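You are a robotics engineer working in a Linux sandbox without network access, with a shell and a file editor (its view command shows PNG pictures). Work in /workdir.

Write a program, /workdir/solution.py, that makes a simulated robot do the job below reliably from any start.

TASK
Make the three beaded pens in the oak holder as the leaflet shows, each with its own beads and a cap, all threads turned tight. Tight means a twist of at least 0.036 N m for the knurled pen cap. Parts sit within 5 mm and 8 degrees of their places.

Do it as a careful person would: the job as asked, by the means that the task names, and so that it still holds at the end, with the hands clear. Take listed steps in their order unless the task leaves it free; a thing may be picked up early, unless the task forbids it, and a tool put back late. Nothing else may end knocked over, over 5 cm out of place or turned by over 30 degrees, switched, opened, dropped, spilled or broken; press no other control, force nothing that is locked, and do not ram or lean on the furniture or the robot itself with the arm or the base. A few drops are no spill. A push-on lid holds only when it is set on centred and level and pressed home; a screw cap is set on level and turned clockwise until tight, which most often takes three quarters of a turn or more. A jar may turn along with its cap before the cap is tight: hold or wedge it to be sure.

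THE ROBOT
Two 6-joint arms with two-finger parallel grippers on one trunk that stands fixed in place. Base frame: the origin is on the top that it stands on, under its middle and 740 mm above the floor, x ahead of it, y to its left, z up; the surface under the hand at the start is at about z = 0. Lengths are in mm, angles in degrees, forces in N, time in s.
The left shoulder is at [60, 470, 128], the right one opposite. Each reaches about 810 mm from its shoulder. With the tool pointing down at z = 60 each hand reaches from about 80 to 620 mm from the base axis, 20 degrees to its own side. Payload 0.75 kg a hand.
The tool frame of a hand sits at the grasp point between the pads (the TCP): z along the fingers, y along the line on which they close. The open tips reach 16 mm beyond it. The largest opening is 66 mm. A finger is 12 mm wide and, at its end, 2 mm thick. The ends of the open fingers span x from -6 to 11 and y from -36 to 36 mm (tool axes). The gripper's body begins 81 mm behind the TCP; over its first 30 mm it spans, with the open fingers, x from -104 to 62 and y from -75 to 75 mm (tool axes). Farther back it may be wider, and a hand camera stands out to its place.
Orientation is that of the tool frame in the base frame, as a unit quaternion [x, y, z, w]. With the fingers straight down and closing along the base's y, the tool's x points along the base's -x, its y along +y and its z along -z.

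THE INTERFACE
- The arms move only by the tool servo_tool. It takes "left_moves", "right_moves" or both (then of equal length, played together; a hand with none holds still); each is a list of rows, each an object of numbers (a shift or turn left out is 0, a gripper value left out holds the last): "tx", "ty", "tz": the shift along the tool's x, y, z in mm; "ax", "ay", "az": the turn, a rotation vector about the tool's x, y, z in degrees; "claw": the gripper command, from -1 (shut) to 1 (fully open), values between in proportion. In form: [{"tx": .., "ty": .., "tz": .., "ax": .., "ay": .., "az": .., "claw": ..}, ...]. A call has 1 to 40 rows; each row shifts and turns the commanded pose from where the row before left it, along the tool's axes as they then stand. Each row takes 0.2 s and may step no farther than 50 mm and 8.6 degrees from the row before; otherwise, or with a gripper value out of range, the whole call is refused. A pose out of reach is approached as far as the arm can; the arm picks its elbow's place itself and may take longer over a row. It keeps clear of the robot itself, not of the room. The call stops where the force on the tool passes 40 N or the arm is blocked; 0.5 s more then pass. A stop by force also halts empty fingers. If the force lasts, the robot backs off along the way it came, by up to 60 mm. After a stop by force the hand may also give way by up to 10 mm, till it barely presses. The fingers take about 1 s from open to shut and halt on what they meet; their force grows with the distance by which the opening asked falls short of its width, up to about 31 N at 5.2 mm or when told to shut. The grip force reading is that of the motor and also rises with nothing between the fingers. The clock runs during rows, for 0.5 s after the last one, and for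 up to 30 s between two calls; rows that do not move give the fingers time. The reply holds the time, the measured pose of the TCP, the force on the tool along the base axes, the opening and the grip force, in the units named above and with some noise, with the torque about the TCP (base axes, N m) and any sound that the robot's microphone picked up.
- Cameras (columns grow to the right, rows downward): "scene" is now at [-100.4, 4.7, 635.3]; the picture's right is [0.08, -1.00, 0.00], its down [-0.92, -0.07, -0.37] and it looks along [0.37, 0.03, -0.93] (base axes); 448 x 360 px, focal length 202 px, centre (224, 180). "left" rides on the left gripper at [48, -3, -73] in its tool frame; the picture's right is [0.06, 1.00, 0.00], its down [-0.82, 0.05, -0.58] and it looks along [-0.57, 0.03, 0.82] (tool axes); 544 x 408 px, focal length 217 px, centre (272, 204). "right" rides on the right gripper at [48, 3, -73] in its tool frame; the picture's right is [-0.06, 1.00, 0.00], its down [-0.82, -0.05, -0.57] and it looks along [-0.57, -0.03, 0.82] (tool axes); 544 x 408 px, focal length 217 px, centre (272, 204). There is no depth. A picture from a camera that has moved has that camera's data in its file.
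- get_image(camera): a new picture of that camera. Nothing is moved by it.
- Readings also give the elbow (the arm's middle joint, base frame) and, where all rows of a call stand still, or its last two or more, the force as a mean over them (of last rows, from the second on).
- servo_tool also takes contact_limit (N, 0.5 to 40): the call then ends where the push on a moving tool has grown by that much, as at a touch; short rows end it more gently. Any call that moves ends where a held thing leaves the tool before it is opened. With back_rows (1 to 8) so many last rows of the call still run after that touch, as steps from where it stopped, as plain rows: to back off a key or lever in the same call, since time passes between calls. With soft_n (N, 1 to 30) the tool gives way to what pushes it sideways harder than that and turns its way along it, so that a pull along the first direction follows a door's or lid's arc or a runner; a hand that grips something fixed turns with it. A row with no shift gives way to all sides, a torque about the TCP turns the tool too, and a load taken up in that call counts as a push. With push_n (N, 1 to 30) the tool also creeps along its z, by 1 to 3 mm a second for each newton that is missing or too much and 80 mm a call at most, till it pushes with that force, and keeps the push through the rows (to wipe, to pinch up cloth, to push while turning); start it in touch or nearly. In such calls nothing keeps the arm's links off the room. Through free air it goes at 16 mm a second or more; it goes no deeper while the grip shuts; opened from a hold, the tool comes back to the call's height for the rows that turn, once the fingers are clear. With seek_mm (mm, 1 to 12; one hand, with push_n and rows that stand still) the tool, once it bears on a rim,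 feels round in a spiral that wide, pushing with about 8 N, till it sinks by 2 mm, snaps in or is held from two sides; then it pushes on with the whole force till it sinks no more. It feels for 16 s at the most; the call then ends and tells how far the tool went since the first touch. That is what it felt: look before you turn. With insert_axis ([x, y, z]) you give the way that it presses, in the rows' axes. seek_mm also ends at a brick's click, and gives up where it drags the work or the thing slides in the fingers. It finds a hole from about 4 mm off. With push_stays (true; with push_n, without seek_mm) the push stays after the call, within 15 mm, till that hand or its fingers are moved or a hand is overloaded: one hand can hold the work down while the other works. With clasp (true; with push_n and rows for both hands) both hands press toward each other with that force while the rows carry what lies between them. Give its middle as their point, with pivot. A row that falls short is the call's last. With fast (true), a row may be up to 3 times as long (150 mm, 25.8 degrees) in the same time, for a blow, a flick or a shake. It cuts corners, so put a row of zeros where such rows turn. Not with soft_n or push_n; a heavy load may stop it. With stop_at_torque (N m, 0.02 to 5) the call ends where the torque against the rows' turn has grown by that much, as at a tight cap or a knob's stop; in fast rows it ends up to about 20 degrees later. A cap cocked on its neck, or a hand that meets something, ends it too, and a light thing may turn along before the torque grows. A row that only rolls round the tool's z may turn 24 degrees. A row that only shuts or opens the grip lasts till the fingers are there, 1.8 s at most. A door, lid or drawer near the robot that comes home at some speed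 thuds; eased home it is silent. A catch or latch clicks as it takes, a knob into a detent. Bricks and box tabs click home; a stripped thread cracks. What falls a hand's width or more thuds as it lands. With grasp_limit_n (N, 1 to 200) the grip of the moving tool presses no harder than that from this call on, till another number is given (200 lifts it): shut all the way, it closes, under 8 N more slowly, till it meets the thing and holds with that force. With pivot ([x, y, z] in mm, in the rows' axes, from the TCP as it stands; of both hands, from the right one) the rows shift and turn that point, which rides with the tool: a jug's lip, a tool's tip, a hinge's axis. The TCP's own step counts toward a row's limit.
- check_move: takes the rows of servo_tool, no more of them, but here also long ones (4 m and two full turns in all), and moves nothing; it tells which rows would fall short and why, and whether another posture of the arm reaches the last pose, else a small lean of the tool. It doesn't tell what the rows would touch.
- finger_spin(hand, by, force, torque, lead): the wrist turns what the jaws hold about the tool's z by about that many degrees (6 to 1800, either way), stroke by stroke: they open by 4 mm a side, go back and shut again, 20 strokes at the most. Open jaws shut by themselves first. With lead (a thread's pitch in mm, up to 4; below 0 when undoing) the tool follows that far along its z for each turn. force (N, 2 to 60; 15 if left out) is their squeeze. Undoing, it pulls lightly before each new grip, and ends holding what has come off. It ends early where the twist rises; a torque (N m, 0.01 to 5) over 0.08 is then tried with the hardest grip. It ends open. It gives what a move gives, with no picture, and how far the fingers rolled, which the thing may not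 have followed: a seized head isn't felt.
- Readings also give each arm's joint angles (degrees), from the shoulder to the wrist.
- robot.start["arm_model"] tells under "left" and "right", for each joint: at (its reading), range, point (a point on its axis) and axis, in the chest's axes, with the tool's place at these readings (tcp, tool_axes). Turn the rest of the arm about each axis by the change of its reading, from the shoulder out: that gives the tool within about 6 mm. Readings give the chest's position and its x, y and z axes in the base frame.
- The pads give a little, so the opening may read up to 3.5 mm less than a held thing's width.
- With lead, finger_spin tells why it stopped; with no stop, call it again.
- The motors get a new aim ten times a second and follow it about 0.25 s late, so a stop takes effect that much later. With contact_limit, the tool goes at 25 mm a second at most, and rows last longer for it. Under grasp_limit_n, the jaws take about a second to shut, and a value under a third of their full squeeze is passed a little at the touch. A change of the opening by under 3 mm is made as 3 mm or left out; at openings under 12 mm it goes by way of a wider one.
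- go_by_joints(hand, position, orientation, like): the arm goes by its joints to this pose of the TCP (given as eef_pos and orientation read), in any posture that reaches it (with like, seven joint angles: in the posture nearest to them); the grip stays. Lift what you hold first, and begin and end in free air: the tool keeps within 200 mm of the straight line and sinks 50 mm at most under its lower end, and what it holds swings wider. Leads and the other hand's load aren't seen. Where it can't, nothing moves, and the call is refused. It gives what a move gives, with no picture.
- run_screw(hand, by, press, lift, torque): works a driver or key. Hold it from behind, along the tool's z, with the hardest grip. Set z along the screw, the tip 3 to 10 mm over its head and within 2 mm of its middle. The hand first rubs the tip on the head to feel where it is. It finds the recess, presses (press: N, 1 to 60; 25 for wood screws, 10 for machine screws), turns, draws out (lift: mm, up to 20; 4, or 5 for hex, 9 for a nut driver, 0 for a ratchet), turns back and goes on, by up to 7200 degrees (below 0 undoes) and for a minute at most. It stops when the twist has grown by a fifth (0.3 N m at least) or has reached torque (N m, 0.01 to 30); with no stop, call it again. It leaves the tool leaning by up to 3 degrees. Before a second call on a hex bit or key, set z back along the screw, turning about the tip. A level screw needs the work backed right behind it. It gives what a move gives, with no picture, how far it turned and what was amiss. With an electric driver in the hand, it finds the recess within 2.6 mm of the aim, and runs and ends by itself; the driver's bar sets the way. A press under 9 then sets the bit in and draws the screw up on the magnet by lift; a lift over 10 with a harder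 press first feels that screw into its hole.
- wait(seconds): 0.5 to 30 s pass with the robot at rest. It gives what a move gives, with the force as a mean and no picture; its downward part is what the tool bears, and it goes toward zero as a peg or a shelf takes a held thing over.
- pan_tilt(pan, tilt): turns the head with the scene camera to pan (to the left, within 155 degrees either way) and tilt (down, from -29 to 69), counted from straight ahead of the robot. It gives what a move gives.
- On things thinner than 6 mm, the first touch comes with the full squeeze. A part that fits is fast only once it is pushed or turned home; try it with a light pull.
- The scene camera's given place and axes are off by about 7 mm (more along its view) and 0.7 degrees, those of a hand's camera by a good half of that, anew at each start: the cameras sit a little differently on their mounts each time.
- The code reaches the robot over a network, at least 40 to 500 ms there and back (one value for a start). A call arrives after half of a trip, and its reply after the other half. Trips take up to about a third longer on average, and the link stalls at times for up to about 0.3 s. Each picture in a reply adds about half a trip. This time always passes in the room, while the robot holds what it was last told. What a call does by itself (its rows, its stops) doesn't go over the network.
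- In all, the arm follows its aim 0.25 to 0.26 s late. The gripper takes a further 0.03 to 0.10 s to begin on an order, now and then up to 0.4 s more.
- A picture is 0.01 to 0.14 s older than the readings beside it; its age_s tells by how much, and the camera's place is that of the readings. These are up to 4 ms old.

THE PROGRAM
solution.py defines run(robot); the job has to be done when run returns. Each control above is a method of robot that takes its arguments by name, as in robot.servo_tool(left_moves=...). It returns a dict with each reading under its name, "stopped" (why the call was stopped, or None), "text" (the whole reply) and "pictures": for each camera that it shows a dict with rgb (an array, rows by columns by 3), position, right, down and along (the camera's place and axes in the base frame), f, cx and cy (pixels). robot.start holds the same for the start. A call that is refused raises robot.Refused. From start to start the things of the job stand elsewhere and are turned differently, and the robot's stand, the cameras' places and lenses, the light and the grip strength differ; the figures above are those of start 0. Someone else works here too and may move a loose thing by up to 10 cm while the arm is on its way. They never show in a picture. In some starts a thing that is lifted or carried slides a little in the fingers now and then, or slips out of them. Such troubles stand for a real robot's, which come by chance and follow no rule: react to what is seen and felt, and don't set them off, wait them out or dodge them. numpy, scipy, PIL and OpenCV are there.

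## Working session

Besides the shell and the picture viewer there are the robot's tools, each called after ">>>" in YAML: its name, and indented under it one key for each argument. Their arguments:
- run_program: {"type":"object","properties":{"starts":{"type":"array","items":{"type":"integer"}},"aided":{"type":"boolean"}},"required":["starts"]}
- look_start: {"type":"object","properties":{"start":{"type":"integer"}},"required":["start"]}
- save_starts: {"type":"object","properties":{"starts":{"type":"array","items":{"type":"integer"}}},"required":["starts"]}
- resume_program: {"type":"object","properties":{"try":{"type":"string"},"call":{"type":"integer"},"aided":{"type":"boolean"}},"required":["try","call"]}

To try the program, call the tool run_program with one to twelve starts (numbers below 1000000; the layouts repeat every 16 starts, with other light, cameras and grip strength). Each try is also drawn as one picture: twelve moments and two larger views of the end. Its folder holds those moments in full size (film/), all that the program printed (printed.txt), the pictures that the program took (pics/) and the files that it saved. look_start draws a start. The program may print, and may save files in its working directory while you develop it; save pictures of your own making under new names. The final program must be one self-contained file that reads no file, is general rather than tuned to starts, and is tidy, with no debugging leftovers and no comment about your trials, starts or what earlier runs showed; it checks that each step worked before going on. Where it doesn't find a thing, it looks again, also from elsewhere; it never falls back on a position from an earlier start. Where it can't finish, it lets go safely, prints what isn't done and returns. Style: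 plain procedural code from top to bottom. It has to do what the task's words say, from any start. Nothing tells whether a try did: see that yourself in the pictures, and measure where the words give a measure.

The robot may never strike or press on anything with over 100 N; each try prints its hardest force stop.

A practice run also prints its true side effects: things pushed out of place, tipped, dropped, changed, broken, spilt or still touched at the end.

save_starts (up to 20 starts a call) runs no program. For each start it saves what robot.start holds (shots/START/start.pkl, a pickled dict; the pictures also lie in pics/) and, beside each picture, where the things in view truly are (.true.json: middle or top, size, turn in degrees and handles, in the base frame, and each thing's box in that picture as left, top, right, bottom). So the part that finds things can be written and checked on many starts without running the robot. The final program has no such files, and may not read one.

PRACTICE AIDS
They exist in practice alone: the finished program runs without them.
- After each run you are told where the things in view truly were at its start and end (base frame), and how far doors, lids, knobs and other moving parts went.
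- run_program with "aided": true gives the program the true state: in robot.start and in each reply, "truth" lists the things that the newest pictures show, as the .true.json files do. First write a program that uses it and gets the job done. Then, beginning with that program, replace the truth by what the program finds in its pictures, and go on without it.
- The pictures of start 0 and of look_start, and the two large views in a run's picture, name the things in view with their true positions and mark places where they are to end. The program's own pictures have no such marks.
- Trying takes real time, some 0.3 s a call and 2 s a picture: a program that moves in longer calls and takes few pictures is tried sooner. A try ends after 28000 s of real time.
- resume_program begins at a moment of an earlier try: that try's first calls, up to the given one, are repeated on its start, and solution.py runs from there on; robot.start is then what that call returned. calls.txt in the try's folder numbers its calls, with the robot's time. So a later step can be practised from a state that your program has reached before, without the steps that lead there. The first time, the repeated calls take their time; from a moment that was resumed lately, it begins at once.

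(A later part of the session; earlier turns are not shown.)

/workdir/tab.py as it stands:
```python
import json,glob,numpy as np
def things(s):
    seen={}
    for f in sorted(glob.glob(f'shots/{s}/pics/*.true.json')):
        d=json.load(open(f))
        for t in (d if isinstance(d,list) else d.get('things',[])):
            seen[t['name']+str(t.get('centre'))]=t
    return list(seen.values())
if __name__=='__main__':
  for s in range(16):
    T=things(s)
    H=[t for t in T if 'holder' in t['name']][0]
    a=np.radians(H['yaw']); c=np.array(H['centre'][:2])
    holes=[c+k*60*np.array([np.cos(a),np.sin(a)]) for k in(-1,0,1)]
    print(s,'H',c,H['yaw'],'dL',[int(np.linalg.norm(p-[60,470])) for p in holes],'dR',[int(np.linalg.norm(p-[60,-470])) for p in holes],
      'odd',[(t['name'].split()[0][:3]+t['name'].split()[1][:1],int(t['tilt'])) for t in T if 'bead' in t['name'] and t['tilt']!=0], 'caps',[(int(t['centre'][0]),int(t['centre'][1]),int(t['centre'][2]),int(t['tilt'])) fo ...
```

```bash
cd /workdir && ls && wc -l src/*.py solution.py && cat build.py && cat mock.py
```

```text
an1.py
an2.py
an3.py
an4.py
an5.py
an6.py
build.py
crop.py
d.py
dev.py
devlib.py
ds.py
ed.py
exp.py
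exp2.py
exp_full.py
exp_head.py
kin.py
lib0.py
lib1.py
mock.py
mont.py
out.txt
pics
runs
shots
solution.py
src
start0
t1.py
t10.py
t11.py
t12.py
t13.py
t14.py
t15.py
t16.py
t17.py
t18.py
t19.py
t2.py
t20.py
t21.py
t22.py
t23.py
t24.py
t25.py
t26.py
t27.py
t28.py
t29.py
t3.py
t30.py
t31.py
t32.py
t33.py
t34.py
t35.py
t36.py
t37.py
t38.py
t39.py
t4.py
t40.py
t41.py
t5.py
t6.py
t7.py
t8.py
t9.py
tab.py
tmp
v.py
vis0.py
   284 src/a_arm.py
   120 src/b_room.py
   384 src/c_see.py
   193 src/d_parts.py
    43 src/dev_log.py
   134 src/e_survey.py
   206 src/f_pick.py
   103 src/g_pens.py
   141 src/h_thread.py
   127 src/i_caps.py
    42 src/j_run.py
  1788 solution.py
  3565 total
import sys,re,glob
# build.py final | build.py dev [exp.py]
mode=sys.argv[1]
src=''.join(open(f).read() for f in sorted(glob.glob('src/[a-z]_*.py')))
if mode=='final':
    src='\n'.join(l for l in src.split('\n') if not l.rstrip().endswith('#DEV'))
    open('solution.py','w').write(src.rstrip()+'\n')
else:
    src+=open('src/dev_log.py').read()
    open('devlib.py','w').write(src)
    if len(sys.argv)>2: src+=open(sys.argv[2]).read()
    src+='''

run_ = run
def run(robot):
    import time; t0 = time.time(); c0 = time.process_time()
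    try: run_(robot)
    except Exception:
        import traceback; out(traceback.format_exc()); print(traceback.format_exc()[-600:])
    finally:
        out('real', time.time() - t0, 'cpu', time.process_time() - c0, 'pics', sum(e['kind'] == 'pic' for e in LOG), 'moves', sum(e['kind'] == 'move' for e in LOG)); save()
'''
    open('solution.py','w').write(src)
compile(open('solution.py').read(),'solution.py','exec')
"""kinematic stand-in for catching slips of the pen: calibration is skipped"""
import pickle, numpy as np, importlib, sys
from scipy.spatial.transform import Rotation as Ro
from tab import things
class Robot:
    def __init__(s,L,n):
        s.L=L; s.start=pickle.load(open(f'shots/{n}/start.pkl','rb')); s.r=dict(s.start); s.T=things(n); s.P={}
        for h in L.HANDS: s.P[h]=[np.array(s.r[h+'_eef_pos']),Ro.from_quat(s.r[h+'_orientation']).as_matrix()]
    def read(s,h):
        L=s.L; a=L.inverse(h,*s.P[h]); a=a-np.array([0,-.2,-.4,0,-.2,0])+[0,np.sin(np.radians(a[1]+11)),0,0,0,0]
        s.q[h]=np.clip(s.q.get(h,a),a-L.FRICTION,a+L.FRICTION); return L.forward(h,s.q[h])
    q={}
    def rep(s):
        for h in s.L.HANDS:
            p,R=s.read(h); s.r[h+'_eef_pos']=p; s.r[h+'_orientation']=Ro.from_matrix(R).as_quat()
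        return dict(s.r,text='time_s')
    def go_by_joints(s,hand,position,orientation,like=None): s.P[hand]=[np.array(position),Ro.from_quat(orientation).as_matrix()]; return s.rep()
    def pan_tilt(s,**k): return s.rep()
    n=0
    def wait(s,**k):
        s.n+=1; n=len(list(s.L.STATE['strokes'].values())[-1]); s.r['left_torque']=s.r['right_torque']=[0,0,.1+.15*(sum(a for a,t in list(s.L.STATE['strokes'].values())[-1])>1000)]; return s.rep()
    class Refused(Exception): pass
    def servo_tool(s,**k):
        S=list(s.L.STATE['strokes'].values()); s.r['left_torque']=s.r['right_torque']=[0,0,.1+.15*(bool(S) and sum(a for a,t in S[-1])>1000)]
        for h in s.L.HANDS:
            for w in k.get(h+'_moves',[]):
                t=np.array([w['tx'],w['ty'],w['tz']]); a=np.array([w['ax'],w['ay'],w['az']]); assert np.linalg.norm(t)<=50 and (np.linalg.norm(a)<=8.6 or np.abs(np.r_[t,a[:2]]).max()<1e-5),w
                s.P[h]=[s.P[h][0]+s.P[h][1]@t,s.P[h][1]@s.L.turn(a)]; s.r['time_s']+=.2; s.read(h)
                if 'claw' in w: s.r[h+'_opening']=33*(w['claw']+1)
        return s.rep()
    def get_image(s,camera):
        p=dict(s.start['pictures'][camera])
        if camera!='scene':
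            P,R=s.read(camera); m=s.L.MOUNT[camera]; A=R@m[1]; p.update(position=P+R@m[0],right=A[:,0],down=A[:,1],along=A[:,2])
        return dict(pictures={camera:p},truth=s.T)
import os
SHOW=os.environ.get('SHOW','tight,TROUBLE').split(',')
def go(n):
    import solution as L; importlib.reload(L); r=Robot(L,n); H=[t for t in r.T if 'holder' in t['name']][0]
    def adjust(views,holder):
        for h in L.HANDS: L.STATE[h].update(white=np.float32([200,200,200]),spread=np.zeros(3))
        return np.array([*H['centre'][:2],H['yaw']]),.4,100
    def T(kind): return [t for t in r.T if (t['name'].startswith(kind) and t['name'].endswith('bead')) or (kind=='cap' and t['name'].endswith('cap'))]
    pens={t['name'].split()[0]:np.array([*t['centre'][:2],0.]) for t in r.T if t['name'].endswith('pen blank')}
    for k,c in enumerate(L.DESIGN): pens.setdefault(c,np.array([380.,200+60*k,0]))
    def barrel_shows(views,c,places): return np.exp(-L.norm(places[:,:2]-pens[c][:2])/20)
    def note_parts(views):
        L.STATE['parts']={k:[np.array(t['centre'],float) for t in T(k)] or [np.array([300.,-250,16])] for k in L.SHAPES}
        L.STATE['parts']['cap']=[np.array(t['centre'],float) for t in T('cap')]+[np.array([250.,250+40*k,16]) for k in range(3)]
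        L.STATE['felt']=np.c_[L.FIELD[::4,::4].reshape(-1,3),np.ones(116*240)]
        for k,P in L.STATE['parts'].items():
            for p in P[:3]: L.note_part(p)
    def examine(hand,kind,near,orig=L.examine):
        part=orig(hand,kind,near); t=[t for t in T(kind) if L.norm(t['centre']-near)<3]
        if t:
            t=t[0]; part['axes']=L.rot_z(t['yaw'])
            if t['tilt'] not in (0,180) and not t.get('up'):
                t['up']=1; part['up']=L.rot_z(t['yaw']-90*(kind!='cap'))@L.rot_y(min(t['tilt'],180-t['tilt']))[:,2]; kind=='cap' or L.lying_hole(hand,part,[])
        return part
    L.barrel_shows=barrel_shows; L.note_parts=note_parts; L.examine=examine; L.fit_holder=lambda v,h:(L.STATE['holder'],60); L.spot_holder=lambda v,n,s,y:(np.array([*H['centre'][:2],H['yaw']]),1)
    L.fit_part=lambda views,kind,near,*a:dict(kind=kind,centre=np.r_[near[:2],np.mean(a[1])],axes=np.eye(3) if len(a)<3 or not a[2] else a[2][0],clear=1,colour=1,score=1); L.find_hole=lambda *a:(L.UP,.5); L.find_rod=lambda v,n,*a:(n,2)
    L.check_grip=lambda *a:0; L.likeness=lambda im,k:np.ones(im.shape[:2],np.float32); L.log_pic=lambda *a:0; L.mine=lambda p:p; L.crowding=lambda *a:0
    def note_board(hand,views):
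        B=[t for t in r.T if t['name']==('pen blank board' if hand=='left' else 'bead board')]
        if B: L.block(hand+' board',B[0]['centre'],8,0,L.BOARD,B[0]['yaw']+90)
    L.note_board=note_board; L.in_hand=lambda *a:L.HELD
    L.adjust=adjust; L.save=lambda:0; L.out=lambda *a:print(*a) if str(a[0]).startswith(tuple(SHOW)) else 0
    L.run(r); print(n,'time',round(r.r['time_s']),{k:len(v) for k,v in L.STATE['done'].items()}); return L
if __name__=='__main__':
    for n in sys.argv[1:]: go(int(n))
```

```bash
cd /workdir && cat src/a_arm.py src/b_room.py
```

```text
from itertools import combinations

import cv2
import numpy as np
from scipy import ndimage
from scipy.optimize import least_squares
from scipy.spatial.transform import Rotation

# The leaflet's pens from left to right, seen from the holder's red stripe, each with its beads from the bottom up.
DESIGN = dict(pink=('purple', 'white', 'orange'), teal=('yellow', 'red', 'black'), purple=('green', 'pink', 'blue'))


# ---------------------------------------------------------------- geometry

UP = np.array([0., 0, 1])
YAWS = np.arange(0, 360, 10)


class Trouble(Exception):
    """A step did not work."""


class NoWay(Trouble):
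    """The hand has no room for a step."""


def carefully(step, *arguments):
    """Do a step. Where it fails, say so and return None."""
    try:
        return step(*arguments)
    except Trouble as trouble:
        print(trouble)
        out('TROUBLE in', step.__name__, trouble)  #DEV


def turn(vector):
    return Rotation.from_rotvec(vector, degrees=True).as_matrix()


def turn_of(matrix):
    return Rotation.from_matrix(matrix).as_rotvec(degrees=True)


def rot_y(angle):
    c, s = np.cos(np.radians(angle)), np.sin(np.radians(angle))
    return np.array([[c, 0, s], [0, 1, 0], [-s, 0, c]])


def rot_z(angle):
    c, s = np.cos(np.radians(angle)), np.sin(np.radians(angle))
    return np.array([[c, -s, 0], [s, c, 0], [0, 0, 1]])


def level(angle):
    """The level unit vector with this heading."""
    return rot_z(angle)[:, 0]


def norm(v):
    return np.linalg.norm(v, axis=-1)


def unit(v):
    return v / np.maximum(norm(v), 1e-9)[..., None]


def heading(v):
    return np.degrees(np.arctan2(v[1], v[0]))


def wrap(angle):
    return (angle + 180) % 360 - 180


def grid(*ranges):
    """All combinations of the given values, one to a row."""
    return np.stack(np.meshgrid(*ranges, indexing='ij'), -1).reshape(-1, len(ranges)).astype(float)


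def rot_x(angle):
    return rot_z(-90) @ rot_y(angle) @ rot_z(90)


def grip_axes(yaw, lean=0., roll=0.):
    """Fingers down, the camera's side towards the heading yaw, the tips leaning that way, and all that rolled to the side."""
    return rot_z(yaw) @ rot_x(roll) @ rot_y(-lean) @ np.diag([1., -1, -1])


# ---------------------------------------------------------------- the arms

HANDS = ('left', 'right')
SIDE = {'left': 1, 'right': -1}
SHOULDER = {hand: np.array([60., 470 * SIDE[hand], 128]) for hand in HANDS}
LOWEST = np.array([-150., -95, 24, -160, 15, -166])
HIGHEST = np.array([150., 75, 165, 160, 120, 166])
FRICTION = np.array([.26, .57, .42, .15, .16, .3])  # degrees by which a moving joint trails its aim
LEAST_RUN_UP = np.array([.7, -1.6, -1.2, 0, 0, 0])  # degrees that surely get the arm's joints moving
STATE = {}


def outward(hand, place):
    return heading(place[:2] - SHOULDER[hand][:2])


def forward(hand, q):
    """Pose of the tool at the joint angles q."""
    s = -SIDE[hand]
    axes = rot_z(s * q[0]) @ rot_y(q[1])
    place = SHOULDER[hand] + axes @ [60, 0, 300]
    axes = axes @ rot_y(q[2])
    place = place + axes[:, 2] * 300
    axes = axes @ rot_z(s * q[3]) @ rot_y(q[4]) @ rot_z(s * q[5])
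    return place + axes[:, 2] * 200, axes


def inverse(hand, place, axes):
    """Joint angles for a pose of the tool; beyond reach, those of the stretched arm."""
    s = -SIDE[hand]
    wrist = place - axes[:, 2] * 200 - SHOULDER[hand]
    span, upper, bend = norm(wrist), np.hypot(60, 300), heading([300, 60])
    elbow = np.degrees(np.arccos(np.clip((span ** 2 - upper ** 2 - 300 ** 2) / (600 * upper), -1, 1)))
    lift = np.degrees(np.arccos(np.clip((span ** 2 + upper ** 2 - 300 ** 2) / (2 * upper * span), -1, 1)))
    q1, q2 = heading([wrist[2], norm(wrist[:2])]) - lift - bend, elbow + bend
    m = (rot_z(heading(wrist)) @ rot_y(q1 + q2)).T @ axes
    q3, q4, q5 = heading(m[:, 2]), np.degrees(np.arccos(np.clip(m[2, 2], -1, 1))), heading([-m[2, 0], m[2, 1]])
    return np.array([s * heading(wrist), q1, q2, s * q3, q4, s * q5])


def joints_for(hand, place, axes):
    """The joint readings at which the tool truly has this pose."""
    return inverse(hand, place - STATE[hand]['shift'], axes) - STATE[hand]['zero']


def true_pose(hand, q):
    place, axes = forward(hand, q + STATE[hand]['zero'])
    return place + STATE[hand]['shift'], axes


def leeway(q):
    """Degrees left to the nearest joint limit, or until the elbow stands out too far to the side."""
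    elbow = -306 * np.sin(np.radians(q[1] + 11)) * np.sin(np.radians(q[0]))
    return min((q - LOWEST).min(), (HIGHEST - q).min(), (55 - elbow) / 5)


def read_pose(hand):
    reply = STATE['reply']
    return np.array(reply[hand + '_eef_pos'], float), Rotation.from_quat(reply[hand + '_orientation']).as_matrix()


def read_joints(hand):
    return inverse(hand, *read_pose(hand))


def pose(hand):
    return true_pose(hand, read_joints(hand))


def opening(hand):
    return STATE['reply'][hand + '_opening']


def order(control, **arguments):
    """Call one of the robot's controls, and keep its reply."""
    try:
        STATE['reply'] = getattr(STATE['robot'], control)(**arguments)
    except STATE['robot'].Refused as refusal:
        raise Trouble('%s was refused: %s' % (control, refusal))
    return STATE['reply']


def reset_aim(hand, aim):
    """Give the arm a known aim, from which later rows count."""
    place, axes = forward(hand, aim)
    order('go_by_joints', hand=hand, position=place.tolist(), orientation=Rotation.from_matrix(axes).as_quat().tolist(),
          like=list(STATE['reply'][hand + '_joint angles']))
    STATE[hand]['aim'] = aim


def follow(hand, aims, width=None):
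    """Send the arm's aim along a list of joint angles. The robot takes rows in tenths, so they are added up as such."""
    rows, (place, axes) = [], forward(hand, STATE[hand]['aim'])
    for next_place, next_axes in (forward(hand, q) for q in aims):
        for parts in range(int(max(norm(next_place - place) / 48, norm(turn_of(axes.T @ next_axes)) / 8.3)) + 1, 0, -1):
            step = (np.r_[axes.T @ (next_place - place), turn_of(axes.T @ next_axes)] / parts).round(1)
            rows.append(dict(zip(('tx', 'ty', 'tz', 'ax', 'ay', 'az'), step.tolist())))
            place, axes = place + axes @ step[:3], axes @ turn(step[3:])
    if width is not None:
        rows[0]['claw'] = float(np.clip(width / 33 - 1, -1, 1))
    for first in range(0, len(rows), 40):
        reply = order('servo_tool', **{hand + '_moves': rows[first:first + 40]})
        log_move(hand, aims, first + 40 >= len(rows))  #DEV
        if reply['stopped'] or 'out of reach' in reply['text']:
            STATE[hand]['aim'] = read_joints(hand)
            reset_aim(hand, read_joints(hand) + sag(hand, read_joints(hand)))
            raise Trouble('the %s arm was stopped: %s' % (hand, reply['stopped'] or 'out of reach'))
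    STATE[hand]['aim'] = inverse(hand, place, axes)


def sag(hand, q):
    """By how much the aim has to lead the joints to carry the arm's weight."""
    return STATE[hand]['sag'] - [0, np.sin(np.radians(q[1] + 11)), 0, 0, 0, 0]


def drive(hand, path, width=None):
    """Move the joints along a path. The aim leads them by what weight and friction take."""
    aims, way, last = [], np.zeros(6), read_joints(hand)
    for q in path:
        way, last = np.clip(way + (q - last) / .2, -1, 1), q
        aims.append(q + sag(hand, q) + FRICTION * way)
    follow(hand, aims, width)
    log_drive(hand, path, way)  #DEV


def set_jaws(hand, width):
    """Open or shut the fingers with the arm at rest."""
    drive(hand, [read_joints(hand)] * 4, width)


def arrive(hand, goal, run_up, tolerance, rounds=1):
    """Come to joint angles precisely: always by the same run-up, with an aim that leads by what the joints mostly trailed."""
    run_up = np.where(np.abs(run_up) < np.abs(LEAST_RUN_UP), LEAST_RUN_UP, run_up)
    trail = FRICTION * np.clip(run_up / .4, -1, 1)
    aim, leads, held_up = goal + sag(hand, goal) - trail, [], 0
    for count in range(1, 17):
        top = aim + run_up + trail
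        back = STATE[hand]['aim'] if leads else top
        follow(hand, [(back + top) / 2, top, top] + [top + (aim - top) * t for t in (.35, .7, 1)])
        leads.append(aim - read_joints(hand))
        aim, miss = goal + np.median(leads[-8:], 0), pose(hand)[0] - true_pose(hand, goal)[0]
        held_up = held_up + 1 if miss[2] > 3.5 else 0
        close = norm(miss[:2]) < tolerance * (1 + count / 10) and abs(miss[2]) < min(1 + count / 2, 3)
        if close and count >= rounds or held_up > 4:
            break
    out('arrive', count, miss)  #DEV
    if norm(miss) > 3.5:
        raise NoWay('the %s hand does not get to its place' % hand)
    return aim


def straight(hand, start, end, step):
    """Joint angles along the straight way of the tool between two sets of joint angles."""
    (p0, r0), (p1, r1) = forward(hand, start), forward(hand, end)
    swing = turn_of(r0.T @ r1)
    count = int(max(norm(p1 - p0) / step, norm(swing) / 7)) + 1
    return [inverse(hand, p0 + (p1 - p0) * t, r0 @ turn(swing * t)) for t in np.arange(1, count + 1) / count]


def by_joints(hand, start, end, bow=0):
    """Joint angles along the way on which all joints turn evenly, with a soft start and end. The waist may bow out on it."""
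    def at(t):
        return start + (end - start) * t - [bow * np.sin(np.pi * t), 0, 0, 0, 0, 0]
    poses = [forward(hand, at(t)) for t in np.linspace(0, 1, 9)]
    pace = max(max(norm(b[0] - a[0]) / 28, norm(turn_of(a[1].T @ b[1])) / 5.6) for a, b in zip(poses, poses[1:]))
    return [at(t - np.sin(2 * np.pi * t) / (5 * np.pi)) for t in np.linspace(0, 1, int(8 * pace) + 3)[1:]]


def upward(hand, q, height):
    """Joint angles from q up to a height: straight, or where the joints don't allow that, by one joint alone."""
    path = [q]
    for _ in range(25):
        place, axes = true_pose(hand, path[-1])
        rise = min(20, height - place[2])
        if rise < 1:
            break
        turned = np.degrees(rise / max(norm(place[:2] - SHOULDER[hand][:2]), 300)) * np.eye(6)
        options = [joints_for(hand, place + rise * UP, axes), path[-1] - turned[1], path[-1] - 2 * turned[2]]
        options = [q for q in options if leeway(q) > min(0, leeway(path[-1])) - .01 and np.abs(q - path[-1]).max() < 15]
        path += options[:1]
    return path


def begin(robot):
    """Start from a known aim of both arms, with nothing measured yet."""
    STATE.update(robot=robot, reply=robot.start, blocks={}, parts={}, failed=[], done={}, strokes={}, busy=None,
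                 chance=np.random.default_rng(0))
    for hand in HANDS:
        place, axes = read_pose(hand)
        STATE[hand] = dict(zero=np.zeros(6), shift=np.zeros(3), sag=np.array([0, -.2, -.4, 0, -.2, 0]),
                           eye=MOUNT[hand][0], eye_axes=MOUNT[hand][1], load=np.zeros((0, 3)), origin=None,
                           eye_shift=robot.start['pictures'][hand]['position'] - place - axes @ MOUNT[hand][0])
    for hand in HANDS:
        place, axes = read_pose(hand)
        reset_aim(hand, inverse(hand, place + 20 * UP, axes))

# ---------------------------------------------------------------- keeping clear

BODY = np.r_[grid(np.linspace(-30, 25, 4), np.linspace(-75, 75, 11), [-81, -111]),
             grid([45, 62], [-12, 12], [-74, -92]),
             grid([-55, -70, -86], [-30, -10, 10, 30], [-95]), grid([-104], [-30, -10, 10, 30], [-112, -131, -150]),
             grid([-80, -45, 35], [-35, 0, 35], [-140, -170]), grid([-45, 45], [-45, 0, 45], [-200])]
LEAFLET = 470  # it leans back from somewhere beyond this line
BOARDS = ('left board', 'right board')
FLOORS = BOARDS + ('pen block', 'holder')


def outline(hand, width):
    """Points all over a hand and what it holds, in the tool's frame."""
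    back, across, outer, side = grid([0, 8, 16, 26, 36, 48, 64, 80], [0, .5, 1], [0, 1], [-1, 1]).T
    x = -1 - .35 * back + across * (9.7 + .7 * back)
    y = width / 2 + outer * (2 + .4 * np.minimum(back, 50))
    return np.r_[np.c_[x, y * side, 16 - back], BODY, STATE[hand]['load']]


def block(name, place, top, radius=0., half=(0., 0.), yaw=0.):
    """Note an upright box with rounded corners as being in the way."""
    STATE['blocks'][name] = (place[0], place[1], np.radians(yaw), half[0], half[1], radius, top)


def note_hand(hand, q):
    """Note a hand as being in the way of the other one."""
    place, axes = true_pose(hand, q)
    for k, point in enumerate(place + outline(hand, 10)[::2] @ axes.T):
        block(('hand', k), point, point[2], 10)


def unnote_hand():
    STATE['blocks'] = {name: box for name, box in STATE['blocks'].items() if name[0] != 'hand'}


def gaps(points, names):
    """The distance of each point from each of some noted boxes."""
    x, y, z = points.T[:, :, None]
    bx, by, yaw, length, breadth, radius, top = np.array([STATE['blocks'][name] for name in names]).T
    along = np.abs((x - bx) * np.cos(yaw) + (y - by) * np.sin(yaw)) - length
    across = np.abs((y - by) * np.cos(yaw) - (x - bx) * np.sin(yaw)) - breadth
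    beside = np.hypot(np.maximum(along, 0), np.maximum(across, 0)) + np.minimum(np.maximum(along, across), 0) - radius
    return np.maximum(beside, z - top)


def floor(place):
    """The height and the name of what a part at a place lies on."""
    floors = [(box[-1], name) for name, box in STATE['blocks'].items() if name in FLOORS and box[-1] < place[2] + 8]
    return max([(top, name) for top, name in floors if gaps(place[None] * [1, 1, 0], [name]).min() < 6] + [(0, 'table')])


def clearances(hand, path, width, spare=()):
    """How near the hand comes, on a path of joint angles, to each noted box, the table, the walls and the leaflet."""
    shape = outline(hand, width)
    points = np.array([place + shape @ axes.T for place, axes in (true_pose(hand, q) for q in path)])
    x, y, z = points.transpose(2, 0, 1)
    room = [z[:, shape[:, 2] < -25].min() - 8, 590 - np.abs(y).max(), (LEAFLET + z / 2 - x).min()]
    return np.r_[gaps(points.reshape(-1, 3), [name for name in STATE['blocks'] if name not in spare]).min(0), room]


def travel(hand, goal, width=None, spare=()):
    """Go to the joint angles goal: up as far as need be, across, and down."""
    start, jaws = read_joints(hand), max(opening(hand), width or 0)
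    wanted = np.minimum(clearances(hand, [start, goal], jaws, spare), 18) - 2
    far = norm(forward(hand, goal)[0] - forward(hand, start)[0]) > 60 or np.abs(goal - start).max() > 20
    routes = []
    for bow, height in grid([0, 12, 25, 40], [0, 60, 110, 180, 215, 250, 290]):
        up, down = upward(hand, start, height), upward(hand, goal, height)[::-1]
        across = by_joints(hand, up[-1], down[0], bow)
        lowest = min(true_pose(hand, q)[0][2] for q in across)
        route = up[1:] + across + down[1:]
        routes.append((min((clearances(hand, route, jaws, spare) - wanted).min(), lowest - 52 * far, 0), -len(routes), route))
        if routes[-1][0] == 0:
            break
    if max(routes)[0] < -3: out('tight route', hand, max(routes)[:2], forward(hand, start)[0], forward(hand, goal)[0])  #DEV
    drive(hand, max(routes)[2], width)
    if (np.abs(goal - read_joints(hand)) > [1, 2, 3, 2, 2, 2]).any():
        out('drift', hand, goal - read_joints(hand))  #DEV
        reset_aim(hand, STATE[hand]['aim'])
    STATE[hand]['sag'] = STATE[hand]['sag'] + np.clip(goal - read_joints(hand), -.5, .5) / 3


def viewpoint(hand, target, axes, spot):
    """Joint angles at which the target is at a given spot of the tool's frame."""
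    return joints_for(hand, target - axes @ spot, axes)


def choose(hand, target, spots, options, width, spare=(), least=1):
    """Of (drawback, axes) options, the best axes with which the target can be at each of some spots of the tool's frame."""
    best, chosen, now = -np.inf, None, read_joints(hand)
    for drawback, axes in options:
        postures = [viewpoint(hand, target, axes, spot) for spot in spots]
        slack = min(map(leeway, postures))
        if slack > 2.5 and np.ptp(postures, axis=0).max() < 60:
            *gap, leaflet = clearances(hand, postures, width, spare)
            room = min(*gap, leaflet + max(0, target[0] + 25 - LEAFLET - target[2] / 2))
            score = min(room, 16) + min(leaflet, 0) / 3 + min(slack, 15) / 3 - np.abs(postures[0] - now).max() / 100
            score += STATE['chance'].random() - drawback
            if room > least and score > best:
                best, chosen = score, axes
    if chosen is None:
        raise NoWay('the %s hand has no way to %s' % (hand, np.round(target)))
    return chosen


def park(hand, width=None):
    travel(hand, joints_for(hand, SHOULDER[hand] + [270, -35 * SIDE[hand], 140], grip_axes(180)), width)
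    if STATE['busy'] == hand:
        STATE['busy'] = None


def use(hand):
    """Make way for a hand, and rid its aim of any drift."""
    if STATE['busy'] not in (None, hand):
        park(STATE['busy'])
    carefully(reset_aim, hand, STATE[hand]['aim'])
    STATE['busy'] = hand
    return hand
```

```bash
cd /workdir && cat src/c_see.py
```

```text
# ---------------------------------------------------------------- pictures

def mount(side):
    """Nominal place and axes (right, down, along) of a hand's camera in the tool's frame."""
    axes = [[.059 * side, -.8168, -.5738], [.9983, .0484 * side, .034 * side], [0, -.575, .8182]]
    return np.array([47.75, -2.9 * side, -73.4]), Rotation.from_matrix(axes).as_matrix()


MOUNT = {hand: mount(SIDE[hand]) for hand in HANDS}
TIP_FAR, TIP_NEAR = np.array([-1.08, -.07, 15.1]), np.array([8.63, .38, 16.64])  # corners of a finger's end
EDGE_FAR, EDGE_NEAR = np.array([-.373, .106, -1]), np.array([.188, .476, -1])  # its edges from there on


def take(camera):
    """A new picture, with the camera's pose as the robot gives it."""
    reply = STATE['robot'].get_image(camera=camera)
    log_pic(camera, reply)  #DEV
    return as_view(camera, reply['pictures'][camera])


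def as_view(camera, picture):
    axes = Rotation.from_matrix(np.transpose([picture['right'], picture['down'], picture['along']])).as_matrix()
    view = dict(image=picture['rgb'].astype(np.float32), place=np.array(picture['position'], float), axes=axes,
                focus=picture['f'], centre=np.array([picture['cx'], picture['cy']]) - .5)
    if camera in HANDS:
        tool_axes = axes @ MOUNT[camera][1].T
        tool_place = view['place'] - STATE[camera]['eye_shift'] - tool_axes @ MOUNT[camera][0]
        view.update(hand=camera, joints=inverse(camera, tool_place, tool_axes), opening=opening(camera))
    return view


def placed(view):
    """The view with the pose that its camera truly had."""
    arm = STATE[view['hand']]
    place, axes = true_pose(view['hand'], view['joints'])
    return dict(view, tool=(place, axes), place=place + axes @ arm['eye'], axes=axes @ arm['eye_axes'])


def in_tool(view):
    """The view with its camera's pose in the tool's frame."""
    return dict(view, place=STATE[view['hand']]['eye'], axes=STATE[view['hand']]['eye_axes'])


def project(view, points):
    local = (points - view['place']) @ view['axes']
    return local[..., :2] / np.maximum(local[..., 2:], 1) * view['focus'] + view['centre']


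def ray(view, pixels):
    flat = (np.asarray(pixels, float) - view['centre']) / view['focus']
    return unit(np.concatenate([flat, np.ones_like(flat[..., :1])], -1) @ view['axes'].T)


def at_height(view, pixels, height):
    way = ray(view, pixels)
    return view['place'] + way * (height - view['place'][2]) / np.minimum(way[..., 2:], -.05)


def sample(image, pixels):
    """The picture's values at any array of pixels; zero outside."""
    flat = pixels.reshape(-1, 2).astype(np.float32)
    padded = np.zeros((-len(flat) % 1000 + len(flat), 2), np.float32)
    padded[:len(flat)] = flat
    values = cv2.remap(image, padded.reshape(-1, 1000, 2), None, cv2.INTER_LINEAR)
    return values.reshape(len(padded), -1)[:len(flat)].reshape(pixels.shape[:-1] + image.shape[2:])


def unhidden(view):
    """One where the picture is clear of the fingers and of its own border, else zero."""
    free = np.zeros(view['image'].shape[:2], np.float32)
    free[3:-3, 3:-3] = 1
    if 'hand' in view:
        knee = TIP_NEAR + 44 * EDGE_NEAR
        finger = np.array([TIP_FAR + 80 * EDGE_FAR, TIP_FAR, TIP_NEAR, knee, knee + [7, 45, -6], [-31, 90, -65]])
        for side in (-1, 1):
            corners = project(in_tool(view), (finger + [0, view['opening'] / 2, 0]) * [1, side, 1]).round().astype(np.int32)
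            cv2.fillPoly(free, [corners], 0)
            cv2.polylines(free, [corners], True, 0, 5)
    return free


def whitest(images):
    """The colour that the white table has in these pictures."""
    pixels = np.concatenate([image[::4, ::4].reshape(-1, 3) for image in images])
    pixels = pixels[pixels.max(1) < 252]
    return np.median(pixels[pixels.min(1) > np.percentile(pixels.min(1), 75)], 0)


def look(hand):
    """A new picture of a calibrated hand camera, in which white is one."""
    view = placed(take(hand))
    return dict(view, image=view['image'] / STATE[hand]['white'], free=unhidden(view))


def look_at(hand, target, axes, spot, width=None):
    """A picture with the target at a given spot of the tool's frame."""
    travel(hand, viewpoint(hand, target, axes, spot), width)
    return look(hand)


def look_around(hand, target, choices, options, width, least=1):
    """Pictures with the target at each of some spots of the tool's frame: at the first choice of spots for which there is room."""
    for spots in choices:
        try:
            axes = choose(hand, target, spots, options, width, least=least)
        except NoWay:
            continue
        return [look_at(hand, target, axes, spot, width) for spot in spots]
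    raise NoWay('the %s hand gets no view of %s' % (hand, np.round(target)))


def edge(start, end, inside, count):
    """Points along a straight edge, with its direction and a point on the inner side."""
    start, end = np.array(start, float), np.array(end, float)
    points = start + np.linspace(.06, .94, count)[:, None] * (end - start)
    return np.stack([points, np.tile(unit(end - start), (count, 1)), np.tile(inside, (count, 1))])


def find_edges(view, values, edges, reach):
    """Where the values fall off outward near a model's edges: model points, pixels found and their normals."""
    points, ways, insides = edges
    pixels = project(view, points)
    along = unit(project(view, points + ways / 10) - pixels)
    normals = along[:, ::-1] * [1, -1]
    normals *= np.sign(((pixels - project(view, insides)) * normals).sum(1))[:, None]
    steps = np.arange(-reach - 1.5, reach + 1.6, .5)
    lines = pixels[:, None] + steps[:, None] * normals[:, None]
    profile = np.mean([sample(values, lines + k * along[:, None]) for k in (-.7, 0, .7)], 0)
    fall, steps = profile[:, :-4] - profile[:, 4:], steps[2:-2]
    best = np.argmax(fall[:, 1:-1] * np.exp(-.5 * (steps[1:-1] / reach) ** 2), 1) + 1
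    before, peak, after = (fall[np.arange(len(best)), best + k] for k in (-1, 0, 1))
    shift = steps[best] + np.clip((before - after) / np.minimum(before - 2 * peak + after, -1e-6), -2, 2) / 4
    found = pixels + shift[:, None] * normals
    good = (peak > .15) & (sample(view['free'], pixels) > .99) & (sample(view['free'], found) > .99)
    return points[good], found[good], normals[good]


def misfit(view, points, found, normals):
    return ((project(view, points) - found) * normals).sum(1)


# ---------------------------------------------------------------- the holder

HALF_LENGTH, HALF_WIDTH, HOLDER_TOP, PITCH, HOLE = 95, 35, 45, 60, 6.7
STRIPE_END, STRIPE_FRONT, STRIPE_BACK = 80, -31, -25


def tints(view):
    """How much each pixel looks like the holder's wood, its red stripe and its dark holes."""
    red, green, blue = view['image'].transpose(2, 0, 1)
    return [(red - blue) / .35, (red - 2 * green + blue) / .5, -red / .4]


def from_holder(view, holder):
    """The view with its camera's pose in the frame of a holder at (x, y, yaw)."""
    back = rot_z(-holder[2])
    return dict(view, place=back @ (view['place'] - [holder[0], holder[1], 0]), axes=back @ view['axes'])


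def holder_edges(eye):
    """The holder's outline as seen from a place in its own frame, the edges of its stripe and those of its holes."""
    corners = np.array([[-1, -1], [1, -1], [1, 1], [-1, 1]]) * [HALF_LENGTH, HALF_WIDTH]
    facing = [(eye[:2] - corner) @ level(90 * k - 90)[:2] > 0 for k, corner in enumerate(corners)]
    wood, middle = [], [0, 0, HOLDER_TOP / 2]
    for k, corner in enumerate(corners):
        height = 0 if facing[k] else HOLDER_TOP
        wood.append(edge([*corner, height], [*corners[k - 3], height], middle, 8 if k % 2 else 16))
        if facing[k] != facing[k - 1]:
            wood.append(edge([*corner, 0], [*corner, HOLDER_TOP], middle, 5))
    middle = [0, (STRIPE_FRONT + STRIPE_BACK) / 2, HOLDER_TOP]
    stripe = [edge([-STRIPE_END, y, HOLDER_TOP], [STRIPE_END, y, HOLDER_TOP], middle, 12) for y in (STRIPE_FRONT, STRIPE_BACK)]
    stripe += [edge([x, middle[1] - 1, HOLDER_TOP], [x, middle[1] + 1, HOLDER_TOP], middle, 2) for x in (-STRIPE_END, STRIPE_END)]
    ring = np.array([level(angle) for angle in range(0, 360, 30)])
    holes = [np.stack([[x, 0, HOLDER_TOP] + HOLE * ring, np.cross(UP, ring), [x, 0, HOLDER_TOP] + 0 * ring]) for x in (-PITCH, 0, PITCH)]
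    return [np.concatenate(edges, 1) for edges in (wood, stripe, holes)]


def spot_holder(view, near, span, yaws):
    """The rough pose (x, y, yaw) of the holder within span of a place, and how well it matches."""
    steps = np.arange(-span - 120, span + 121, 3)
    ground = grid(near[0] + steps, near[1] + steps, [0]).reshape(len(steps), len(steps), 3)
    red, green, blue = cv2.blur(view['image'], (3, 3)).transpose(2, 0, 1)
    wood = np.clip(((red - blue) / (red + blue + .1) - .16) / .08, -1, 1) * view['free']
    wood = np.minimum(*(sample(wood, project(view, ground + height * UP)) for height in (4, HOLDER_TOP - 2)))
    patch, fits = grid(np.arange(-120, 121, 3), np.arange(-120, 121, 3), [0]), []
    for yaw in yaws:
        beyond = (np.abs(patch @ rot_z(yaw))[:, :2] - [HALF_LENGTH, HALF_WIDTH]).max(1).reshape(81, 81)
        template = (np.where(beyond < 0, 1, -1. * (beyond < 14)) / (beyond < 0).sum()).astype(np.float32)
        scores = cv2.matchTemplate(wood, template, cv2.TM_CCORR)
        row, column = np.unravel_index(scores.argmax(), scores.shape)
        fits.append((scores.max(), *ground[row + 40, column + 40, :2], yaw))
    score, *holder = max(fits)
    return np.array(holder), score


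def stripe_side(views, holder):
    """The holder's pose, turned by half a turn if its stripe is on the other side."""
    def redness(pose):
        band = grid(np.arange(-60, 61, 5), np.arange(-36, -19), [HOLDER_TOP])
        return sum(sample(tints(view)[1] * view['free'], project(from_holder(view, pose), band)).reshape(25, -1).max(1).sum()
                   for view in views)
    return max((holder, holder + [0, 0, 180]), key=redness)


def match_holder(view, holder, reach):
    """The holder's edges that are found near where they should be: those of wood, stripe and holes."""
    local = from_holder(view, holder)
    return [find_edges(local, values, edges, reach) for values, edges in zip(tints(view), holder_edges(local['place']))]


def fit_holder(views, holder):
    """The holder's pose near a given one that fits the pictures best, and how many edges per picture agree with it."""
    def misfits(trial, matches):
        return np.concatenate([(trial - holder) / 3] + [misfit(from_holder(view, trial), *found) + spread for view, match in zip(views, matches)
                                                         for found, spread in zip(match, STATE[view['hand']]['spread'])])
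    fitted = holder
    for reach in (8, 4, 2):
        matches = [match_holder(view, fitted, reach)[:1 if reach > 6 else 2] for view in views]
        fitted = least_squares(misfits, fitted, args=(matches,), loss='soft_l1', f_scale=reach / 5).x
    return fitted, (np.abs(misfits(fitted, matches)) < 1.5).sum() / len(views)


def note_holder(holder):
    STATE['holder'] = holder
    block('holder', holder, HOLDER_TOP, 2, (HALF_LENGTH, HALF_WIDTH), holder[2])
    for colour in STATE['done']:
        block(colour + ' pen', socket(colour), 154, 11)


def socket(colour):
    """The place on the table under the holder's hole for a pen."""
    x, y, yaw = STATE['holder']
    return np.array([x, y, 0]) + PITCH * (list(DESIGN).index(colour) - 1) * level(yaw)


def find_holder(hand):
    """Measure the holder anew from where all of it is in view, until two measurements agree."""
    spot, last = np.array([0, 0, 185]), STATE['holder']
    tag('holder')  #DEV
    for attempt in range(4):
        target = np.array([*last[:2], 20])
        options = [(10 * abs(level(yaw - last[2])[0]) + abs(lean - 10) / 4, grip_axes(yaw, lean)) for yaw in YAWS for lean in (-5, 10, 25)]
        view = look_at(hand, target, choose(hand, target, [spot], options, opening(hand)), spot)
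        holder, agreeing = fit_holder([view], spot_holder(view, last, 130, last[2] + np.arange(-60, 61, 5))[0])
        out('find holder', holder - last, agreeing)  #DEV
        if agreeing > 45:
            note_holder(holder)
            if norm(holder - last) < 2.5:
                return
            last = holder
    raise Trouble('the holder was not found')


# ---------------------------------------------------------------- calibration

def finger_edges(width):
    one = np.concatenate([edge(TIP_FAR, TIP_NEAR, TIP_FAR + 10 * EDGE_NEAR, 8)[:, 1:-1],
                          edge(TIP_FAR, TIP_FAR + 50 * EDGE_FAR, TIP_NEAR + 20 * EDGE_NEAR, 20),
                          edge(TIP_NEAR, TIP_NEAR + 40 * EDGE_NEAR, TIP_FAR + 20 * EDGE_FAR, 20)], 1)
    one[::2, :, 1] += width / 2
    return np.concatenate([one, one * [1, -1, 1]], 1)


def set_errors(hand, errors):
    """Take on errors of the joints' zeros, of the shoulder's place, and of the camera's place and axes."""
    STATE[hand].update(zero=errors[:6], shift=errors[6:9], eye=MOUNT[hand][0] + errors[9:12],
                       eye_axes=turn(errors[12:15]) @ MOUNT[hand][1], spread=errors[15:18])


def match_fingers(views):
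    """Find the camera's place from the fingers, the only thing that stays dark in all its pictures."""
    hand = views[0]['hand']
    dark = -np.percentile([view['image'].mean(2) for view in views], 85, axis=0).astype(np.float32) / .8
    view = dict(views[0], free=np.pad(np.ones(np.subtract(dark.shape, 12), np.float32), 6))
    edges = finger_edges(view['opening'])
    for reach in (24, 16, 10, 6, 3, 2):
        found = find_edges(in_tool(view), dark, edges, reach)
        fit = least_squares(lambda eye: np.r_[misfit(dict(in_tool(view), place=eye), *found), (eye - MOUNT[hand][0]) / 10],
                            STATE[hand]['eye'], loss='soft_l1', f_scale=reach / 8)
        STATE[hand]['eye'] = fit.x
    return found


def adjust(views, holder):
    """Fit the errors of both arms and the holder's pose to pictures of the holder. Returns the pose and the misfit."""
    fingers, unknowns = {}, np.r_[np.zeros(36), holder]
    for k, hand in enumerate(HANDS):
        set_errors(hand, np.zeros(18))
        own = [view for view in views if view['hand'] == hand]
        STATE[hand]['white'] = whitest([view['image'] for view in own])
        for view in own:
            view['image'] = view['image'] / STATE[hand]['white']
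        fingers[hand] = own[0], match_fingers(own)
        unknowns[18 * k + 9:18 * k + 12] = STATE[hand]['eye'] - MOUNT[hand][0]
        for view in own:
            view['free'] = unhidden(view)
    likely = np.r_[np.tile([2.5] * 6 + [2, 2, .7] + [10] * 3 + [.4] * 3 + [1] * 3, 2), 30, 30, 10]
    start = np.r_[np.zeros(36), holder]

    def misfits(unknowns, matches, noise):
        for k, hand in enumerate(HANDS):
            set_errors(hand, unknowns[18 * k:18 * k + 18])
        parts = [(unknowns - start) / likely * 2] + [misfit(in_tool(view), *found) / .4 for view, found in fingers.values()]
        for view, match in zip(views, matches):
            local = from_holder(placed(view), unknowns[36:])
            parts += [(misfit(local, *found) + spread) / noise for found, spread in zip(match, STATE[view['hand']]['spread'])]
        return np.concatenate(parts)

    corners = grid([-60, -60, 60, 60], [-20, 20], [HOLDER_TOP / 2])
    matches = []
    for view in map(placed, views):
        rough = spot_holder(view, holder, 75, holder[2] + np.arange(-16, 17, 4))[0]
        matches.append([(corners, project(from_holder(view, rough), corners), np.repeat(np.tile(np.eye(2), (2, 1)), 2, 0))])
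    for reach in (24, 12, 6, 3, 2):
        if reach < 24:
            matches = [match_holder(placed(view), unknowns[36:], reach)[:1 if reach > 6 else 3] for view in views]
        unknowns = least_squares(misfits, unknowns, args=(matches, reach / 5), loss='soft_l1', x_scale=likely, max_nfev=12).x
        rest = misfits(unknowns, matches, 1)
        if reach == 12:
            unknowns[36:] = start[36:] = stripe_side([placed(view) for view in views], unknowns[36:])
    return unknowns[36:], np.percentile(np.abs(rest), 80), len(rest) / len(views)


def calibration_postures(hand, target, count):
    """Postures, as unlike each other as may be, from which the hand's camera sees the target."""
    options = []
    for yaw, lean, distance in grid(np.arange(0, 360, 20), [-35, -15, 10, 30], [150, 200]):
        q = viewpoint(hand, target, grip_axes(yaw, lean), [10, 0, distance])
        if leeway(q) > 4 and clearances(hand, [q], 66).min() > 12:
            options.append(q)
    options = np.array(options)
    scaled = options / (options.std(0) + 5)
    chosen = [int(options[:, 5].argmin())]
    while len(chosen) < count:
        chosen.append(int(norm(scaled[:, None] - scaled[chosen]).min(1).argmax()))
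    return sorted(options[chosen], key=lambda q: q[5] + q[3] / 2)


def overview():
    """A picture of the whole table from the head."""
    order('pan_tilt', pan=0., tilt=58.)
    view = take('scene')
    return dict(view, image=view['image'] / whitest([view['image']]), free=unhidden(view))


def note_clutter(scene):
    """Keep clear of any large coloured thing on the table but the holder."""
    image = scene['image']
    ground = at_height(scene, grid(np.arange(image.shape[0]), np.arange(image.shape[1]))[:, ::-1], 15).reshape(image.shape)
    coloured = (np.ptp(image, axis=2) > .3 * image.max(2) + .03) & (np.abs(ground[..., :2] - [270, 0]) < [230, 700]).all(2)
    labels, count = ndimage.label(ndimage.binary_opening(ndimage.binary_closing(coloured), iterations=3))
    for label in range(1, count + 1):
        place, size, yaw = cv2.minAreaRect(ground[labels == label][:, :2].astype(np.float32))
        if min(size) > 50 and norm(place - STATE['holder'][:2]) > 90:
            block('clutter %d' % label, place, 95, 20, np.divide(size, 2) - 20, yaw)


def calibrate():
    """Measure the holder, and with it how far the arms and their cameras are from what they read."""
    block('head pole', [0, 0], 700, 65)
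    block('the unknown', [300, 0], 150, 900)
    for hand in HANDS:
        block(hand + ' shoulder', SHOULDER[hand], 190, 114)
        block(hand + ' foot', SHOULDER[hand], 190, 104)
        park(hand, 66)
    for attempt in range(3):
        scene = overview()
        holder, score = spot_holder(scene, [330, 0], 210, np.arange(0, 180, 5))
        out('scene holder', holder, score, tshow('holder'))  #DEV
        views = []
        for hand in HANDS:
            for q in calibration_postures(hand, np.array([*holder[:2], 30]), 9):
                travel(hand, q)
                views.append(take(hand))
            park(hand)
        holder, rest, count = adjust(views, holder)
        out('adjust', holder, rest, count, *[STATE[h][k] for h in HANDS for k in ('zero', 'shift', 'eye', 'spread')])  #DEV
        if rest < .8 and count > 50:
            note_holder(holder)
            note_clutter(scene)
            return
    raise Trouble('the holder could not be measured')
```

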